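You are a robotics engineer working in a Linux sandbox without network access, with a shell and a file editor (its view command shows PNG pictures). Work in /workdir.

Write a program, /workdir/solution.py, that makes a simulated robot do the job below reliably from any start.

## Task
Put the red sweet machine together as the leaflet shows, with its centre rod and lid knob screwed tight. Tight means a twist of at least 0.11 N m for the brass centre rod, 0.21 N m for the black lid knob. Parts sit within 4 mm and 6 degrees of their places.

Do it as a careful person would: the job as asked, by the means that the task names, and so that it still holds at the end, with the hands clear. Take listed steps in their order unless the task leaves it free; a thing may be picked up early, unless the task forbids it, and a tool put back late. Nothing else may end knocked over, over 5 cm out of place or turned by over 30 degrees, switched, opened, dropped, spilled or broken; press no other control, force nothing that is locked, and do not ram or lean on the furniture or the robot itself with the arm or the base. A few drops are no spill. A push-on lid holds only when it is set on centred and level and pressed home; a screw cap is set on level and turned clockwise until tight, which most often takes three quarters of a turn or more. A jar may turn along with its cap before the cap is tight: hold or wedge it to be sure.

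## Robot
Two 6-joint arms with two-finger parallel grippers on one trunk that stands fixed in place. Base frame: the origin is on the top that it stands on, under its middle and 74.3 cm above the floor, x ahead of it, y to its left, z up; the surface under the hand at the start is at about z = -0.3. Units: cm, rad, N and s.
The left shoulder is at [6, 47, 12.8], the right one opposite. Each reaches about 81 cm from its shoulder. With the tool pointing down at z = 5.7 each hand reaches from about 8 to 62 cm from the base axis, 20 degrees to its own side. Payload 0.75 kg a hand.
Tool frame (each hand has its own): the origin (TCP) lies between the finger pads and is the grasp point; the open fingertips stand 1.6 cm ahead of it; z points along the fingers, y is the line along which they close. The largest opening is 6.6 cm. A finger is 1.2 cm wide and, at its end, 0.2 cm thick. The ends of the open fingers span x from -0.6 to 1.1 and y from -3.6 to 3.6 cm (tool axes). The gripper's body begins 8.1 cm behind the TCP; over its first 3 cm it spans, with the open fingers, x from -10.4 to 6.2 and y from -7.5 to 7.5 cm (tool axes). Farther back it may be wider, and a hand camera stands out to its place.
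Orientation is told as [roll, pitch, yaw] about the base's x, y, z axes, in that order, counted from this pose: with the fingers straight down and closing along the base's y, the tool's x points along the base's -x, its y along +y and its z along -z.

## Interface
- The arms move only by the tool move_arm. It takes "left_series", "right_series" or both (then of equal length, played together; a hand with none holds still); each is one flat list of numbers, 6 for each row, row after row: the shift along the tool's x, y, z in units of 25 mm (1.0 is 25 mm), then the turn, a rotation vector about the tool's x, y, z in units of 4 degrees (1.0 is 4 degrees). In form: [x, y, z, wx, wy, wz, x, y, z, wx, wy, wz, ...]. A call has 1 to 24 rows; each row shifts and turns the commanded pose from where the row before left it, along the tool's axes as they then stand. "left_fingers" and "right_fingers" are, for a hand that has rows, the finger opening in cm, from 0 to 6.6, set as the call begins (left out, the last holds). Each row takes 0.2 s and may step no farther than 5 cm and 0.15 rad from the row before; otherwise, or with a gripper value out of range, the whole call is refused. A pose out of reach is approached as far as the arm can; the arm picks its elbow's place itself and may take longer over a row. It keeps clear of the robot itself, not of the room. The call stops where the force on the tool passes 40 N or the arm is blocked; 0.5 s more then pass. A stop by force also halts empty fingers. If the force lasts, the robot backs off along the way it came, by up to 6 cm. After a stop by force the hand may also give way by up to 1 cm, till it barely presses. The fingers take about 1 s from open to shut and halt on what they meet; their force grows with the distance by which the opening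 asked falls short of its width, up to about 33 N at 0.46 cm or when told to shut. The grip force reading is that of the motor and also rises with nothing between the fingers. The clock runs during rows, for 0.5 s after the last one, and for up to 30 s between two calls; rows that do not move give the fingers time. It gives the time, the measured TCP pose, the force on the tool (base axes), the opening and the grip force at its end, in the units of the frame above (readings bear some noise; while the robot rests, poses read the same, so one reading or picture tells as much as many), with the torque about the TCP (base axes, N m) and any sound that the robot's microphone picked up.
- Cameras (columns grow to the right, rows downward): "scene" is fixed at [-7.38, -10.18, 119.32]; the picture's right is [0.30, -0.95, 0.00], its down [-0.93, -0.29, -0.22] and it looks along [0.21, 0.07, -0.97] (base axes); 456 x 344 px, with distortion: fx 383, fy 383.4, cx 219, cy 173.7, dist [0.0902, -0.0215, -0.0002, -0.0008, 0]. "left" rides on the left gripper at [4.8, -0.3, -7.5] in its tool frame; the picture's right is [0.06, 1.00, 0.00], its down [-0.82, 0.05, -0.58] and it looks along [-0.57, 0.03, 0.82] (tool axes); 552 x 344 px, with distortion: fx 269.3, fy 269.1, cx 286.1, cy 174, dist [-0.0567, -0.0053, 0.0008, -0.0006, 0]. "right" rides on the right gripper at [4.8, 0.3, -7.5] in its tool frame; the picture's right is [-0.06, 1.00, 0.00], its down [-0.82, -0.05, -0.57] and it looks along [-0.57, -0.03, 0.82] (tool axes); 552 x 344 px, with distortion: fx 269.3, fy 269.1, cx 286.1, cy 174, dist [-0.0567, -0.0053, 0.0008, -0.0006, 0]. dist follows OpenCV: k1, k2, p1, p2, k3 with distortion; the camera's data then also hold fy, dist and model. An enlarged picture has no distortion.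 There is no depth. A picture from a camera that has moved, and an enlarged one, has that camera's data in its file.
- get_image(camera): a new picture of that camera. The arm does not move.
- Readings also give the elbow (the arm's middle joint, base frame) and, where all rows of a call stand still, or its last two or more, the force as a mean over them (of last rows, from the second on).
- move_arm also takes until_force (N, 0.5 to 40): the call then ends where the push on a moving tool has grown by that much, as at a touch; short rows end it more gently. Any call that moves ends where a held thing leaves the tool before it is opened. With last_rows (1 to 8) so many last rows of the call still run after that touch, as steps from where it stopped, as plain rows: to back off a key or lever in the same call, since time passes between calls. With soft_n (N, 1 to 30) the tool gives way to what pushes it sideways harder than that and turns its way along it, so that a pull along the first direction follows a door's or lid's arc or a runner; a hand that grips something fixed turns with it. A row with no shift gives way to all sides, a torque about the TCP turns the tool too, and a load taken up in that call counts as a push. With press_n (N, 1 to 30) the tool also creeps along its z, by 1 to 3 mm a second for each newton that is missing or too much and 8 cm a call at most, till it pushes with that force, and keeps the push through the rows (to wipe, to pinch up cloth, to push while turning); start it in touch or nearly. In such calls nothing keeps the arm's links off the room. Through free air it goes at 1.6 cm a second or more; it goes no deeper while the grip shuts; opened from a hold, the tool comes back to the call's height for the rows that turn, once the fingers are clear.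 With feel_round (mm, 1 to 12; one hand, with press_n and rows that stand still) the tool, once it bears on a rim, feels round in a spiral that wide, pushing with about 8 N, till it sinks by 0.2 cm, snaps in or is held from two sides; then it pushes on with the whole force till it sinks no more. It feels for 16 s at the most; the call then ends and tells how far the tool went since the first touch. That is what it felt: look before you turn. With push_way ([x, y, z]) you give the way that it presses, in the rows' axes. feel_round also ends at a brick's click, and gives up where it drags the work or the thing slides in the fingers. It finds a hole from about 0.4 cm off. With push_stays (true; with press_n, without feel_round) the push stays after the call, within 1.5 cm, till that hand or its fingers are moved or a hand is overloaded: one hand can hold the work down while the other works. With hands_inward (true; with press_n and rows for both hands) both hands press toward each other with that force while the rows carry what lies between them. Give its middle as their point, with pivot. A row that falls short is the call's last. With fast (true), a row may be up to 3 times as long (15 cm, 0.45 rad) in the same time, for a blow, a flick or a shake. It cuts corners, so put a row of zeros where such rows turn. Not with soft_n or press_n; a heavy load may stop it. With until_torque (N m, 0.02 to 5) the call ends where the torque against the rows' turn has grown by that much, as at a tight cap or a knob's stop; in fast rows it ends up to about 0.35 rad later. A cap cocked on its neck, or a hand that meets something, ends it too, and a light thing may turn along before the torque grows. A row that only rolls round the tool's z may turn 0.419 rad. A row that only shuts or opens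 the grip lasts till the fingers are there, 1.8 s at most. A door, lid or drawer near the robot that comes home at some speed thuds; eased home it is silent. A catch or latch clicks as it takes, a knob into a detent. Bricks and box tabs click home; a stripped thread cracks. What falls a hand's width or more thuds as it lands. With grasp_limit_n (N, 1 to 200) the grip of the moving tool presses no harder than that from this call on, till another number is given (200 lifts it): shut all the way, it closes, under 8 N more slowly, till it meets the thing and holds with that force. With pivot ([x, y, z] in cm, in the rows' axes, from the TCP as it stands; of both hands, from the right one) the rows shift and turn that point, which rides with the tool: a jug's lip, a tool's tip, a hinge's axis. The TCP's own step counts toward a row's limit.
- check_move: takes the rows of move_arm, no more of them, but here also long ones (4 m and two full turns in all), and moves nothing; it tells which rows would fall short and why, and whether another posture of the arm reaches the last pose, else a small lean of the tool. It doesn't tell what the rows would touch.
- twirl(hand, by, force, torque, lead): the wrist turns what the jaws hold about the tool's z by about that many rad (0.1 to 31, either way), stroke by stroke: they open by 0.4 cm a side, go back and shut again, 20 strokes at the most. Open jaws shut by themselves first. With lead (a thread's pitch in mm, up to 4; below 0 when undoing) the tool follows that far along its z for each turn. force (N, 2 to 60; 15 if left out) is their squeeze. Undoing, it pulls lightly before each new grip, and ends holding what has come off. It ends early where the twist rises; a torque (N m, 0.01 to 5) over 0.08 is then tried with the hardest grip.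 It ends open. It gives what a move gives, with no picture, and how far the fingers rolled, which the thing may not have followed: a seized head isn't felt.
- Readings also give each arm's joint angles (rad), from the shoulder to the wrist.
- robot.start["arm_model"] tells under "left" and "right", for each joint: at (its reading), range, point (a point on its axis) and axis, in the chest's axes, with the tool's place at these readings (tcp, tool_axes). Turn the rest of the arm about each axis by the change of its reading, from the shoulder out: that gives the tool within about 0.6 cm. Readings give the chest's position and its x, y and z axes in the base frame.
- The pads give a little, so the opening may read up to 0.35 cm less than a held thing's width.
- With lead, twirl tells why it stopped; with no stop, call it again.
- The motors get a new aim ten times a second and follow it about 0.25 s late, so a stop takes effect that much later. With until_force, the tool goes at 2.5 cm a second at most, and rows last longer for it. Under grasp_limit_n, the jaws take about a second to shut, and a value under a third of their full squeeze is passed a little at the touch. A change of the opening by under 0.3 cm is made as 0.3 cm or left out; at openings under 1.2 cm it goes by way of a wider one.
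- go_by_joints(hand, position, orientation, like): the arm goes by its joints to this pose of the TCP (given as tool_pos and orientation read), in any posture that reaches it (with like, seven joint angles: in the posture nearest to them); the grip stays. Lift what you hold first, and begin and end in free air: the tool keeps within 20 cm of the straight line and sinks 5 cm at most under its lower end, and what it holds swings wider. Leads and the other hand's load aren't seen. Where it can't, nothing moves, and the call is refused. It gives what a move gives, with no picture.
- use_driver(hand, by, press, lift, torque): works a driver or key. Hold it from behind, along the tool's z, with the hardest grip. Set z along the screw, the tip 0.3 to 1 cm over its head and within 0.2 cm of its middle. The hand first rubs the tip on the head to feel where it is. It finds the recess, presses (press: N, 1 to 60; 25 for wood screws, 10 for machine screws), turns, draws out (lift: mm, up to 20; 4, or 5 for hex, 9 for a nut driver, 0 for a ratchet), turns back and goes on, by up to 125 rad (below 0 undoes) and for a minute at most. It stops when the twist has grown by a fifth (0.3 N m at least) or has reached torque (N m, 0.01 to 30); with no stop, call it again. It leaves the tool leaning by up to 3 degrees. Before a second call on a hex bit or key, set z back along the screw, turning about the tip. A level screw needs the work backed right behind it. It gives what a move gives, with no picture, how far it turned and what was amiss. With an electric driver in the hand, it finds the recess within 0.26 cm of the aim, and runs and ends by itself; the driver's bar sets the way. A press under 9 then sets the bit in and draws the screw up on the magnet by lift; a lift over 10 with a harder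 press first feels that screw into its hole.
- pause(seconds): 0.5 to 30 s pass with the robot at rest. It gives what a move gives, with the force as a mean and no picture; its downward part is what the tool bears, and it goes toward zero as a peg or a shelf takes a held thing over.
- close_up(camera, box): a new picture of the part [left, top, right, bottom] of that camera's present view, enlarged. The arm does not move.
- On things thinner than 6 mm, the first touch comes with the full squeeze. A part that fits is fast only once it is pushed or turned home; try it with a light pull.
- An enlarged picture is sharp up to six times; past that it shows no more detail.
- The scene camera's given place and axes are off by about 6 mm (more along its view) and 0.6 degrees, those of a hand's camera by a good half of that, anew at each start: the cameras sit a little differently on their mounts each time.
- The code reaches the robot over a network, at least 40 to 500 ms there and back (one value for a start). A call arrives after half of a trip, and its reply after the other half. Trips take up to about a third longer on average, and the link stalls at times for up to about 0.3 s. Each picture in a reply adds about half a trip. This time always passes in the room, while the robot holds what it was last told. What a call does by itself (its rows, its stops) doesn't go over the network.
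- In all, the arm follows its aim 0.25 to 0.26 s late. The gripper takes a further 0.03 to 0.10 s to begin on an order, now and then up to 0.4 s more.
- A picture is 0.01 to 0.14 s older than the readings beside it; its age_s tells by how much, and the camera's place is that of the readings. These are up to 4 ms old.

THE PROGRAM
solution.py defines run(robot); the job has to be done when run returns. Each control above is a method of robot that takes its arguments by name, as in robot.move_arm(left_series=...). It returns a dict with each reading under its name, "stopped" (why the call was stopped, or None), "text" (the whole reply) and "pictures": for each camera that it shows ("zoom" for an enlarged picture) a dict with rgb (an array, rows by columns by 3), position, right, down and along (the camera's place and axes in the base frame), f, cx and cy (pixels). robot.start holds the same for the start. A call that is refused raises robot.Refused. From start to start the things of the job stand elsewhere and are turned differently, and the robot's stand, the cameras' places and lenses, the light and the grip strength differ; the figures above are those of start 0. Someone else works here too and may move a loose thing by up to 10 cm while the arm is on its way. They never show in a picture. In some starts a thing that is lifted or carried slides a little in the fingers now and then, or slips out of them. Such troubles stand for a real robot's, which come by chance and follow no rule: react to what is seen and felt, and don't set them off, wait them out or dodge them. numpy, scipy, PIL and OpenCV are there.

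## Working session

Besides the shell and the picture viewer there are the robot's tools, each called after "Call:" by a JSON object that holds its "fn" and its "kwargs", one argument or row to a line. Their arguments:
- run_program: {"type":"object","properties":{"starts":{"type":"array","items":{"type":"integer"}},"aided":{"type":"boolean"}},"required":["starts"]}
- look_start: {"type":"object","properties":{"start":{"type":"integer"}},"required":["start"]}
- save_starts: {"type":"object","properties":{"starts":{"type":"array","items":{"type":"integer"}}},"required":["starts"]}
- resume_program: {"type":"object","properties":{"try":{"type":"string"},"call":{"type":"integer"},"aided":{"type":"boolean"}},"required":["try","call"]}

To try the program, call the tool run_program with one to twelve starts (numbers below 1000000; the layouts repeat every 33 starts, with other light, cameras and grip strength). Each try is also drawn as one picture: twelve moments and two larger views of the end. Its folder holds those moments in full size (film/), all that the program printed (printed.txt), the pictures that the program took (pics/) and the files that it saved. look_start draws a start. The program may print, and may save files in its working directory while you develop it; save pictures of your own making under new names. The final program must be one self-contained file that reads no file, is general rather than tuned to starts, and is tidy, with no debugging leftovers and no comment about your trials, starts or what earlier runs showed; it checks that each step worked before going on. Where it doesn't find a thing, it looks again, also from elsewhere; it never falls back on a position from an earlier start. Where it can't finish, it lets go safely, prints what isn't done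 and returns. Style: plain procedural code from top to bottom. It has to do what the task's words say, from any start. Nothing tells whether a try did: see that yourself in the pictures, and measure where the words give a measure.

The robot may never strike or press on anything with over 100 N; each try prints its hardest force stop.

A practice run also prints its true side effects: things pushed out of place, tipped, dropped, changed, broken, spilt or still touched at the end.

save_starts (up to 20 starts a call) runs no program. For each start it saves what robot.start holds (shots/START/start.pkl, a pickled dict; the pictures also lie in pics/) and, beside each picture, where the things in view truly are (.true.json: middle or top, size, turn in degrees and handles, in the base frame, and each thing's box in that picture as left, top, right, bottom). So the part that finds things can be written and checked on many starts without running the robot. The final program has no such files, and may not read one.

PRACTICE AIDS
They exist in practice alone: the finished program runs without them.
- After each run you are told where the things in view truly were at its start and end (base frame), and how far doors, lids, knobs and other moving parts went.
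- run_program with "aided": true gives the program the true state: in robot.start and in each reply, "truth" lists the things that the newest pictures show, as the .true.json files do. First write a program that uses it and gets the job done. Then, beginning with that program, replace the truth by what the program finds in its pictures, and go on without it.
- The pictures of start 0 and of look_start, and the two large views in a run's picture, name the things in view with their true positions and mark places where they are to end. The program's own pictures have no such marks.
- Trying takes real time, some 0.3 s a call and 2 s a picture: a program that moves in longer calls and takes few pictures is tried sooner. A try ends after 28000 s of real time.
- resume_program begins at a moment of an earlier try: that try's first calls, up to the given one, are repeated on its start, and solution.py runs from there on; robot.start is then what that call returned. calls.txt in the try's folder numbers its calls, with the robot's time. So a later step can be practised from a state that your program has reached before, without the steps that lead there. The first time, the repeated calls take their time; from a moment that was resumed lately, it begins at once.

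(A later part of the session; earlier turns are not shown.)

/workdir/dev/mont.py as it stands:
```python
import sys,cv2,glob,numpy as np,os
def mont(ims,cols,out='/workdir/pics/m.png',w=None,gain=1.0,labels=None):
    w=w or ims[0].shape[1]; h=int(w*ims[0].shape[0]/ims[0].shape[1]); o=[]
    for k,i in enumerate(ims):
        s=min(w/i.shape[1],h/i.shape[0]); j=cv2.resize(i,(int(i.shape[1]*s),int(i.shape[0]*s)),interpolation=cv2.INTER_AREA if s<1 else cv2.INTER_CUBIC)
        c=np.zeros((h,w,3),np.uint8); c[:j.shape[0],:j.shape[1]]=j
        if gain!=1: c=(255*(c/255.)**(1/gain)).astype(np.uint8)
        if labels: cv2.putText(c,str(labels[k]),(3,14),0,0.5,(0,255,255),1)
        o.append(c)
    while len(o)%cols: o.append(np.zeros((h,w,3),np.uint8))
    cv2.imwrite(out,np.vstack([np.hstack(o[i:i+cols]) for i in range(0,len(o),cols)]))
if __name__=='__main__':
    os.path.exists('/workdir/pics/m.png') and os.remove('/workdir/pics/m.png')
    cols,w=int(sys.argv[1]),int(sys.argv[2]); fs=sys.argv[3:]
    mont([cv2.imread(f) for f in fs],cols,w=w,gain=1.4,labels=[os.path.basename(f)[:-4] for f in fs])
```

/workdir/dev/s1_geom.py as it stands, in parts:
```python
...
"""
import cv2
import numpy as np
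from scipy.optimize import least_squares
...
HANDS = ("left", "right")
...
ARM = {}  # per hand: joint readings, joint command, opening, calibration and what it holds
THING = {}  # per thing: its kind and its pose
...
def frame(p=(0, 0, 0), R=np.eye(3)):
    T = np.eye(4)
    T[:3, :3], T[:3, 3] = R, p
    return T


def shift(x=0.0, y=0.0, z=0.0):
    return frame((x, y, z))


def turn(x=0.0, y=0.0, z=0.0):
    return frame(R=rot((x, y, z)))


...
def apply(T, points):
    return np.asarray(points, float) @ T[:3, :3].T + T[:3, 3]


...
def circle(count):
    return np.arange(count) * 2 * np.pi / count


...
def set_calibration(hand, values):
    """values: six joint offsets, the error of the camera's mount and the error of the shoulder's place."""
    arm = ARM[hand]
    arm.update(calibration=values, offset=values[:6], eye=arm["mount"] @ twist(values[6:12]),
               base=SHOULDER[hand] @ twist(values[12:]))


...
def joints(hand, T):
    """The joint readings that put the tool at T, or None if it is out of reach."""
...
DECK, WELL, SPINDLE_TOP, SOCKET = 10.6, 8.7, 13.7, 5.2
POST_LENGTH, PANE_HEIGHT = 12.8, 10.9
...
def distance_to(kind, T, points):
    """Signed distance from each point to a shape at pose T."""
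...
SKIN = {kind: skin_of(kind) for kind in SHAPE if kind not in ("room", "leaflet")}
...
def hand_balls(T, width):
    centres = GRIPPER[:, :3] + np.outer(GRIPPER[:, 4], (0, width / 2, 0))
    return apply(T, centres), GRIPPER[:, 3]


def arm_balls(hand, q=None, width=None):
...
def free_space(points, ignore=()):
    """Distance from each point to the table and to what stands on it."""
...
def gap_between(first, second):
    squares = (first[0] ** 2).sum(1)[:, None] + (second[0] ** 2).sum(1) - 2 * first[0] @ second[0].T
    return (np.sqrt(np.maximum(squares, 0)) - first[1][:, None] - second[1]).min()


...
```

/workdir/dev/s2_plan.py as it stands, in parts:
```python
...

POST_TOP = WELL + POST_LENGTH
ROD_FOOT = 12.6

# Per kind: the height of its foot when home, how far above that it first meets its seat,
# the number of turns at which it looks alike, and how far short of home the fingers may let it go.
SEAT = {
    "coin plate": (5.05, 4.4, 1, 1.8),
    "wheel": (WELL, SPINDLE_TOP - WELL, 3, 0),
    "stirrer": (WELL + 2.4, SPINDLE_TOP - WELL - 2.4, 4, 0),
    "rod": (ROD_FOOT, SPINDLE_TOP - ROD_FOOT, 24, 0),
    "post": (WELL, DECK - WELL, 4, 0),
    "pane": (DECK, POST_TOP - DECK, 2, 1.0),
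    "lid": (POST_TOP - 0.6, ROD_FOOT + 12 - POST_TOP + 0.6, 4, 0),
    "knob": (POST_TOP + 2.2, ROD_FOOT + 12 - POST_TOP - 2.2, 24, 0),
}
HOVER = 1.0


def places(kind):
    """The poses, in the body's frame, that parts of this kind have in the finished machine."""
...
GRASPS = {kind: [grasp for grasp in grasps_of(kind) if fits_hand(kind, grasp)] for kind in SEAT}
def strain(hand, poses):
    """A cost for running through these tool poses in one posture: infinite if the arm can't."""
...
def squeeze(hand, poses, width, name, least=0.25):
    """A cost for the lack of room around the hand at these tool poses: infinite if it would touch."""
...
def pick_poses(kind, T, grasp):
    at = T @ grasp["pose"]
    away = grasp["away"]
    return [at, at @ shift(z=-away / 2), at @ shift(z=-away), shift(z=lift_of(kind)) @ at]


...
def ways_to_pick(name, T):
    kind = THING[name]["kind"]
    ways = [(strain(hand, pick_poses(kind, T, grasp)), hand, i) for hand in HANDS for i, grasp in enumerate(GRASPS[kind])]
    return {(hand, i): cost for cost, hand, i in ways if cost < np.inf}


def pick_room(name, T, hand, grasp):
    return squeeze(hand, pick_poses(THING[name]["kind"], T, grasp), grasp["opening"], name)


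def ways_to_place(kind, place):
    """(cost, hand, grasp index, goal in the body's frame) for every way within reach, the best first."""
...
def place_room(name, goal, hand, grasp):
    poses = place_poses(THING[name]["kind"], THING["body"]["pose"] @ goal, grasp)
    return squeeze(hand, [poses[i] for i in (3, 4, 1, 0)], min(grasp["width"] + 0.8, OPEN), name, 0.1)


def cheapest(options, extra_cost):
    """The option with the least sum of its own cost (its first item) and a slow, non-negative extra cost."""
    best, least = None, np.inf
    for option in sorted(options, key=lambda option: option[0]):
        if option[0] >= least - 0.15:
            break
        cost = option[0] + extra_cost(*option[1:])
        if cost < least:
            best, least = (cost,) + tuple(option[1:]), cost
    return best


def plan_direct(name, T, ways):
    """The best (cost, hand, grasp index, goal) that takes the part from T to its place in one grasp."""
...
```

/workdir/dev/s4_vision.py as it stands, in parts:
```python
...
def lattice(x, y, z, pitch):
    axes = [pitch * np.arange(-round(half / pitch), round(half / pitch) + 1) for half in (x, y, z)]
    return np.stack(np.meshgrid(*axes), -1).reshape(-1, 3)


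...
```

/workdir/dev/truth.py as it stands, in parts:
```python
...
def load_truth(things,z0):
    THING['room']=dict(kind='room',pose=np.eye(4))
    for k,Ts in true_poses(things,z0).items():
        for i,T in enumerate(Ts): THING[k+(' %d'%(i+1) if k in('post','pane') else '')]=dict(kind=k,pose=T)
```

Call:
{"fn": "resume_program", "kwargs": {
  "try": "025_start22",
  "call": 153,
  "aided": true
}}

```text
start 22: the program ran to its end; ended at 429 s after 86 calls; force stops 1, the hardest at 40 N; side effects: vendor rod is still touched; picture: runs/026_start22/film.png
truly, at the start (base frame, cm): red sweet machine body middle [18.3, 0.1, 6.5], turned 37.0 degrees; grooved corner post middle [27.8, -18.5, 6.6], turned -88.0 degrees; grooved corner post middle [34.4, -18.2, 6.6], turned -88.0 degrees; grooved corner post middle [28.0, -25.5, 6.6], turned -88.0 degrees; grooved corner post middle [34.7, -25.2, 6.6], turned -88.0 degrees; yellow-edged window pane middle [27.9, 33.4, 5.7], turned -103.0 degrees; yellow-edged window pane middle [32.8, 32.3, 5.7], turned -103.0 degrees; yellow-edged window pane middle [38.0, 31.1, 5.7], turned -103.0 degrees; yellow-edged window pane middle [42.9, 30.0, 5.7], turned -103.0 degrees; coin plate middle [39.0, 7.4, 1.1], turned 172.0 degrees; white dispensing wheel middle [37.0, 13.4, 0.8], turned -96.0 degrees; blue stirrer middle [14.7, 25.0, 0.3], turned -91.0 degrees; square red lid middle [31.6, -39.2, 1.0], turned 85.0 degrees; brass centre rod middle [35.4, -12.1, 5.6], turned -104.0 degrees; black lid knob middle [41.1, -5.8, 0.5], turned 64.0 degrees; holed post rack middle [27.4, -22.0, 0.6], turned -88.0 degrees
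truly, at the end (base frame, cm): red sweet machine body middle [18.3, 0.1, 6.5], turned 38.0 degrees; grooved corner post middle [27.8, -18.5, 6.6], turned -88.0 degrees; grooved corner post middle [34.4, -18.2, 6.6], turned -88.0 degrees; grooved corner post middle [28.0, -25.5, 6.6], turned -88.0 degrees; grooved corner post middle [34.7, -25.2, 6.6], turned -88.0 degrees; yellow-edged window pane middle [27.9, 33.4, 5.7], turned -103.0 degrees; yellow-edged window pane middle [32.8, 32.3, 5.7], turned -103.0 degrees; yellow-edged window pane middle [38.0, 31.1, 5.7], turned -103.0 degrees; yellow-edged window pane middle [42.9, 30.0, 5.7], turned -103.0 degrees; coin plate middle [22.4, -5.2, 7.4], turned 38.0 degrees; white dispensing wheel middle [17.2, 1.5, 9.5], turned 49.0 degrees; blue stirrer middle [13.6, 25.9, 0.3], turned -93.0 degrees; square red lid middle [31.6, -39.2, 1.0], turned 85.0 degrees; brass centre rod middle [17.2, 1.5, 18.6], turned 43.0 degrees; black lid knob middle [41.1, -5.8, 0.5], turned 64.0 degrees; holed post rack middle [27.4, -22.0, 0.6], turned -88.0 degrees
[153] PLAN rod right 8 0.04
[157] look rod 0.833 130 [ 0.   -0.21  0.08 -0.14 -0.03 -0.02]
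[160] look rod 0.465 141 [ 0.11 -0.11  0.16  0.05  0.07 -0.1 ]
[163] at [ 0.02 -0.07 -0.06  0.04  0.07  0.03]
[164] shut [ 0.05 -0.03 -0.03 -0.02  0.19  0.05] 1.91 33.5
[166] grip rod 0.562 77 [ 0.15 -0.04 -0.06  0.36  0.42 -0.03] 1.91
[169] grip rod 0.699 93 [ 0.04 -0.02 -0.06 -0.04 -0.38 -0.01] 1.91
[170] body 1.0 82 [ 0.06 -0.07  0.05 -0.   -0.01 -0.01]
[170] CHECKPOINT hover rod
[181] (-9 -4 1.54|3) (0 5 1.54|3) (2 7 1.36|6) (-6 -3 0.87|2) (-14 -2 0.79|9) (-12 -2 0.79|11) (-8 1 0.78|14) (-7 1 0.78|15) (-5 3 0.78|15)
[192] (-2 -3 1.58|3) (1 -1 1.33|2) (2 0 1.33|6) (-2 -1 0.95|4) (-15 -1 0.77|6) (-15 0 0.77|9) (-11 0 0.76|12) (-10 1 0.76|12) (-7 2 0.76|15)
[203] (-3 0 1.35|4) (-3 -1 1.34|6) (6 -3 1.07|3) (6 -3 0.95|1) (-9 -15 0.75|8) (-7 -14 0.75|11) (-3 -13 0.75|12) (-1 -11 0.75|13) (0 -10 0.75|16)
[215] (-5 -6 1.45|3) (0 -1 1.46|3) (-2 1 1.25|4) (-5 -1 1.03|0) (-6 1 0.87|3) (-7 16 0.78|6) (-4 18 0.78|6) (-2 20 0.78|8) (0 22 0.77|8) (0 23 0.77|9)
[227] (4 11 1.94|3) (2 7 1.60|2) (-2 5 1.40|4) (-11 2 1.02|3) (-9 2 0.87|2) (-16 0 0.77|9) (-13 0 0.77|10) (-10 2 0.77|12) (-8 4 0.77|13) (-5 6 0.76|13)
[239] (-16 -14 1.84|-0) (-1 0 1.86|2) (10 12 1.79|3) (0 2 1.25|4) (0 1 0.96|4) (3 -2 0.79|6) (6 0 0.78|8) (9 2 0.77|9) (13 4 0.77|10) (15 5 0.77|9)
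```

```bash
cd /workdir; grep '^\[' runs/026_start22/printed.txt | grep -v ' at \[\|CHECK\|look\|shut\|grip\|body' | cut -c1-300 | head -60
```

```text
[153] PLAN rod right 8 0.04
[181] (-9 -4 1.54|3) (0 5 1.54|3) (2 7 1.36|6) (-6 -3 0.87|2) (-14 -2 0.79|9) (-12 -2 0.79|11) (-8 1 0.78|14) (-7 1 0.78|15) (-5 3 0.78|15)
[192] (-2 -3 1.58|3) (1 -1 1.33|2) (2 0 1.33|6) (-2 -1 0.95|4) (-15 -1 0.77|6) (-15 0 0.77|9) (-11 0 0.76|12) (-10 1 0.76|12) (-7 2 0.76|15)
[203] (-3 0 1.35|4) (-3 -1 1.34|6) (6 -3 1.07|3) (6 -3 0.95|1) (-9 -15 0.75|8) (-7 -14 0.75|11) (-3 -13 0.75|12) (-1 -11 0.75|13) (0 -10 0.75|16)
[215] (-5 -6 1.45|3) (0 -1 1.46|3) (-2 1 1.25|4) (-5 -1 1.03|0) (-6 1 0.87|3) (-7 16 0.78|6) (-4 18 0.78|6) (-2 20 0.78|8) (0 22 0.77|8) (0 23 0.77|9)
[227] (4 11 1.94|3) (2 7 1.60|2) (-2 5 1.40|4) (-11 2 1.02|3) (-9 2 0.87|2) (-16 0 0.77|9) (-13 0 0.77|10) (-10 2 0.77|12) (-8 4 0.77|13) (-5 6 0.76|13)
[239] (-16 -14 1.84|-0) (-1 0 1.86|2) (10 12 1.79|3) (0 2 1.25|4) (0 1 0.96|4) (3 -2 0.79|6) (6 0 0.78|8) (9 2 0.77|9) (13 4 0.77|10) (15 5 0.77|9)
```

```bash
cd /workdir && ls runs/026_start22/o*; python3 dev/mont.py 2 750 runs/026_start22/o*rod.jpg
```

```text
runs/026_start22/o0157_001_rod.jpg
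runs/026_start22/o0160_002_rod.jpg
runs/026_start22/o0160_003_rod.jpg
runs/026_start22/o0166_004_rod.jpg
runs/026_start22/o0169_005_rod.jpg
runs/026_start22/o0170_006_body.jpg
```

View /workdir/pics/m.png

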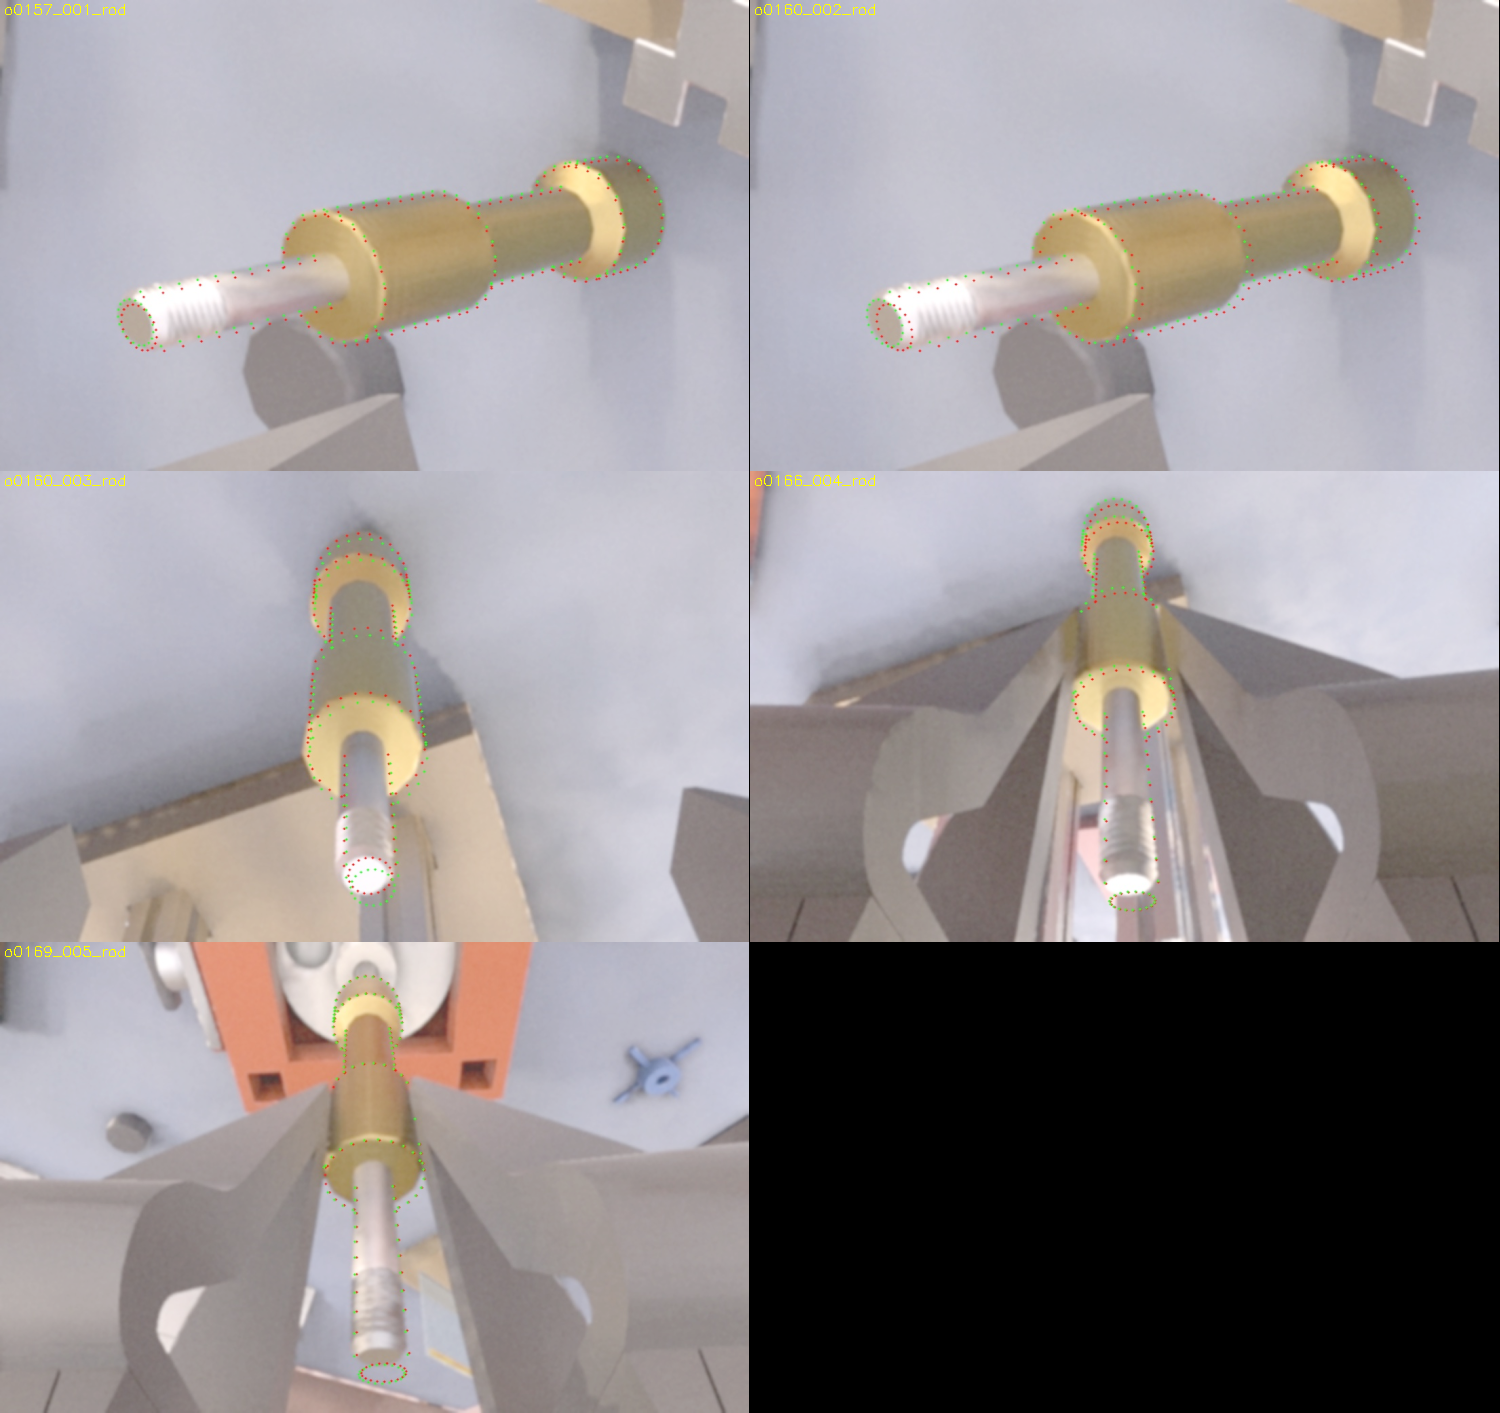

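```bash
cd /workdir/dev && python3 - <<'EOF'
s=open('s2_plan.py').read()
a=s.index("POST_TOP ="); b=s.index("HOVER =")
s=s[:a]+'''POST_TOP = WELL + POST_LENGTH
THREAD = 0.5  # how far the rod and the knob sink as they are screwed on
ROD_TOP = 24.6

# Per kind, in the leaflet's order: the height of its foot when set in place, how far above that it first meets
# its seat, the number of turns at which it looks alike, and how far above its place the fingers let it go.
SEAT = {
    "coin plate": (5.05, 4.4, 1, 1.8),
    "wheel": (WELL, SPINDLE_TOP - WELL, 3, 0),
    "stirrer": (WELL + 2.4, SPINDLE_TOP - WELL - 2.4, 4, 0),
    "rod": (SPINDLE_TOP - 0.6, 0.6, 24, 0),
    "post": (WELL, DECK - WELL, 4, 0),
    "pane": (DECK, POST_TOP - DECK, 2, 0),
    "lid": (POST_TOP - 0.6, ROD_TOP - POST_TOP + 0.6, 4, 0),
    "knob": (ROD_TOP - 0.6, 0.6, 24, 0),
}
LEANING = shift(z=0.29 * np.sin(0.7)) @ turn(x=0.7)  # the coin plate rests on its lower edge and its handle
'''+s[b:]
s=s.replace("HOVER = 1.0","HOVER = 1.4")
s=s.replace('''def cheapest(options, extra_cost):
    """The option with the least sum of its own cost (its first item) and a slow, non-negative extra cost."""''','''def cheapest(options, extra_cost, leeway=0.15):
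    """Within leeway, the option with the least sum of its own cost (its first item) and a slow, non-negative extra cost."""''').replace("least - 0.15","least - leeway")
s+='''def free_spots(name):
    """Resting poses on clear parts of the table."""
    spots = lattice(18, 36, 0, 6) + (26, 0, 0)
    room = np.min([distance_to(thing["kind"], thing["pose"], spots + (0, 0, 1)) for other, thing in THING.items()
                   if other != name and thing["pose"] is not None], axis=0)
    kind = THING[name]["kind"]
    rest = {"coin plate": shift(y=2) @ LEANING, "pane": shift(0, 5.5, 0.15) @ turn(x=np.pi / 2)}.get(kind, np.eye(4))
    size = np.linalg.norm(apply(rest, SKIN[kind])[:, :2], axis=1).max()
    return [frame(spot) @ turn(z=yaw) @ rest for spot in spots[room > size + 2] for yaw in circle(8)]


def meeting_poses():
    """Poses in the air, beside the machine, at which a part may change hands."""
    body = THING["body"]["pose"][:3, 3]
    return [frame(spot) @ turn(z=yaw) @ turn(y=lean) @ shift(z=-8) for spot in lattice(8, 20, 0, 8) + (27, 0, 27)
            if np.hypot(*(spot - body)[:2]) > 14 for yaw in circle(12) for lean in (0, -0.6, 0.6)]


def hands_agree(giving, taking):
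    """Whether two hands can hold a part by these grasps, and come and go, without meeting."""
    return all(gap_between(hand_balls(giving["pose"] @ shift(z=-first), giving["opening"]),
                           hand_balls(taking["pose"] @ shift(z=-second), taking["opening"])) > 0.8
               for first, second in ((0, 0), (3, 0), (0, 3)))


def plan_two_grasps(name, T, ways):
    """The best (hand, grasp index, pose between, hand, grasp index, goal) by way of the table or the other hand."""
    kind = THING[name]["kind"]
    grasps, in_air = GRASPS[kind], kind in HANDED_OVER
    stops = meeting_poses() if in_air else free_spots(name)
    picks, chosen = ways_to_pick(name, T), {}

    @cache
    def room_to_pick(hand, i):
        return pick_room(name, T, hand, grasps[i])

    @cache
    def room_to_place(way):
        return place_room(name, ways[way][3], ways[way][1], grasps[ways[way][2]])

    @cache
    def strains(hand, i):
        return np.array([strain(hand, pick_poses(kind, stop, grasps[i])) for stop in stops])

    def room_between(stop, hand, i, second, j):
        cost = sum(squeeze(h, pick_poses(kind, stop, grasps[k]), grasps[k]["opening"], name, 2.5 if in_air else 0.6)
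                   for h, k in ((hand, i), (second, j)))
        if in_air and cost < np.inf:
            arms = [arm_balls(h, joints(h, stop @ grasps[k]["pose"]), grasps[k]["opening"]) for h, k in ((hand, i), (second, j))]
            if gap_between(*arms) < 0.7 or free_space(apply(stop, SKIN[kind]), (name,)).min() < 3:
                return np.inf
        return cost

    def extra_cost(hand, i, way):
        _, second, j, _ = ways[way]
        cost = room_to_pick(hand, i) + room_to_place(way)
        if cost == np.inf or (in_air and not hands_agree(grasps[i], grasps[j])):
            return np.inf
        chosen[hand, i, way] = best = cheapest([(both, stop, hand, i, second, j) for both, stop in
                                                zip(strains(hand, i) + strains(second, j), stops) if both < np.inf], room_between, 0.5)
        return cost + best[0] if best else np.inf

    best = cheapest([(cost + grasps[i]["cost"] + way[0], hand, i, k) for (hand, i), cost in picks.items()
                     for k, way in enumerate(ways) if way[1] != hand or not in_air], extra_cost, 0.8)
    return best and (best[1], best[2], chosen[best[1:]][1]) + ways[best[3]][1:]


'''
s=s.replace("HOVER = 1.4",'HANDED_OVER = ("rod", "post", "pane")  # too unsteady to be stood on the table between two grasps\nHOVER = 1.4')
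open('s2_plan.py','w').write(s)
s=open('s1_geom.py').read()
s=s.replace("import cv2\n","from functools import cache\n\nimport cv2\n")
open('s1_geom.py','w').write(s)
EOF
cat > p1.py <<'EOF'
import json,time,sys
for f in ('s1_geom','s2_plan','truth'): exec(open(f+'.py').read())
for s in map(int,sys.argv[1:]):
    th=max((json.load(open('../shots/%d/pics/000_%s.true.json'%(s,c)))['things'] for c in ('scene','left','right')),key=len)
    z0=th[0]['foot_top_z'][0]; THING.clear(); load_truth(th,z0); t0=time.time(); o=[]
    for h in HANDS:
        ARM[h]=dict(q=np.array([0,-.5,1.6,0,1.9,0]),width=6.6,held=None,mount=np.eye(4)); c=np.zeros(18); c[14]=-z0; set_calibration(h,c)
    for k in SEAT:
        left=[n for n in THING if THING[n]['kind']==k]; o.append('|'+k[:2])
        for pl in sorted(places(k),key=lambda p:-ways_to_place(k,p)[0][0]):
            if not left: break
            ways=ways_to_place(k,pl); ps=[(plan_direct(n,THING[n]['pose'],ways),n) for n in left]; ps=[p for p in ps if p[0]]
            if ps: p,n=min(ps,key=lambda p:p[0][0]); o.append('%s%d(%.1f)'%(p[1][0],GRASPS[k][p[2]]['tilt'],p[0]))
            else:
                n=left[0]; t1=time.time(); p=plan_two_grasps(n,THING[n]['pose'],ways); o.append('XX'+('%s%d>%s>%s%d[%.0fs]'%(p[0][0],GRASPS[k][p[1]]['tilt'],p[2][:3,3].round(),p[3][0],GRASPS[k][p[4]]['tilt'],time.time()-t1) if p else '!!!!!!'))
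            THING[n]['pose']=THING['body']['pose']@pl; left.remove(n)
    print(s,' '.join(o),'%.0fs'%(time.time()-t0),flush=True)
EOF
python3 p1.py 0 1 5 7 8 9 10 14 > /tmp/a.txt 2>&1 & python3 p1.py 16 17 18 19 24 27 29 30 32 >/tmp/b.txt 2>&1; wait; cat /tmp/a.txt /tmp/b.txt
```

```text
Traceback (most recent call last):
  File "/workdir/dev/p1.py", line 15, in <module>
    n=left[0]; t1=time.time(); p=plan_two_grasps(n,THING[n]['pose'],ways); o.append('XX'+('%s%d>%s>%s%d[%.0fs]'%(p[0][0],GRASPS[k][p[1]]['tilt'],p[2][:3,3].round(),p[3][0],GRASPS[k][p[4]]['tilt'],time.time()-t1) if p else '!!!!!!'))
                                 ~~~~~~~~~~~~~~~^^^^^^^^^^^^^^^^^^^^^^^^^
  File "<string>", line 205, in plan_two_grasps
  File "<string>", line 190, in meeting_poses
NameError: name 'lattice' is not defined
Traceback (most recent call last):
  File "/workdir/dev/p1.py", line 15, in <module>
    n=left[0]; t1=time.time(); p=plan_two_grasps(n,THING[n]['pose'],ways); o.append('XX'+('%s%d>%s>%s%d[%.0fs]'%(p[0][0],GRASPS[k][p[1]]['tilt'],p[2][:3,3].round(),p[3][0],GRASPS[k][p[4]]['tilt'],time.time()-t1) if p else '!!!!!!'))
                                 ~~~~~~~~~~~~~~~^^^^^^^^^^^^^^^^^^^^^^^^^
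  File "<string>", line 205, in plan_two_grasps
  File "<string>", line 178, in free_spots
NameError: name 'lattice' is not defined
```

```bash
cd /workdir && ls -la dev && wc -l dev/s[0-9]_*.py
```

```text
total 188
drwxr-xr-x 2 agent agent  4096 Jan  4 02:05 .
drwxr-xr-x 7 agent agent  4096 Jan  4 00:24 ..
-rw-r--r-- 1 agent agent   627 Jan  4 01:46 a.py
-rw-r--r-- 1 agent agent   529 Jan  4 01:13 build.py
-rw-r--r-- 1 agent agent  1152 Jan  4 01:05 c1.py
-rw-r--r-- 1 agent agent  1594 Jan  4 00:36 cal_off.pkl
-rw-r--r-- 1 agent agent  1855 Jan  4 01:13 dbg.py
-rw-r--r-- 1 agent agent   503 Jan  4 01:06 e1.py
-rw-r--r-- 1 agent agent  1917 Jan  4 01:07 e2.py
-rw-r--r-- 1 agent agent   560 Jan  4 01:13 e3.py
-rw-r--r-- 1 agent agent  1149 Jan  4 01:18 e4.py
-rw-r--r-- 1 agent agent   726 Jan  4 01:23 e5.py
-rw-r--r-- 1 agent agent  1091 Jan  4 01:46 e6.py
-rw-r--r-- 1 agent agent   683 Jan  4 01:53 e7.py
-rw-r--r-- 1 agent agent   576 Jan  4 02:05 e8.py
-rw-r--r-- 1 agent agent  2620 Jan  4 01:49 e_lib.py
-rw-r--r-- 1 agent agent  2386 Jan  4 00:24 kin.py
-rw-r--r-- 1 agent agent   790 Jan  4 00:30 m1.py
-rw-r--r-- 1 agent agent  2889 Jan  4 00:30 m2.py
-rw-r--r-- 1 agent agent   528 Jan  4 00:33 m3.py
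-rw-r--r-- 1 agent agent  2425 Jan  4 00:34 m4.py
-rw-r--r-- 1 agent agent  1632 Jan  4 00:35 m5.py
-rw-r--r-- 1 agent agent  1010 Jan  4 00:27 mont.py
-rw-r--r-- 1 agent agent  1805 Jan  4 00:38 off7.py
-rw-r--r-- 1 agent agent  1326 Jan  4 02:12 p1.py
-rw-r--r-- 1 agent agent 10777 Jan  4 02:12 s1_geom.py
-rw-r--r-- 1 agent agent 10961 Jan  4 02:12 s2_plan.py
-rw-r--r-- 1 agent agent  7508 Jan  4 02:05 s3_motion.py
-rw-r--r-- 1 agent agent 15064 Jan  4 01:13 s4_vision.py
-rw-r--r-- 1 agent agent  5029 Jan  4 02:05 s5_calib.py
-rw-r--r-- 1 agent agent  3700 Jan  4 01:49 s7_job.py
-rw-r--r-- 1 agent agent  3553 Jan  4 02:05 s8_screw.py
-rw-r--r-- 1 agent agent  2071 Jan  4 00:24 t1.py
-rw-r--r-- 1 agent agent  1727 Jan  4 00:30 t2.py
-rw-r--r-- 1 agent agent  1867 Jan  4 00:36 t3.py
-rw-r--r-- 1 agent agent  1349 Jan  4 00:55 t4.py
-rw-r--r-- 1 agent agent   853 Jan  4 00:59 truth.py
-rw-r--r-- 1 agent agent  2862 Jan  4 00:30 vis0.py
  282 dev/s1_geom.py
  242 dev/s2_plan.py
  178 dev/s3_motion.py
  287 dev/s4_vision.py
  102 dev/s5_calib.py
   86 dev/s7_job.py
   72 dev/s8_screw.py
 1249 total
```

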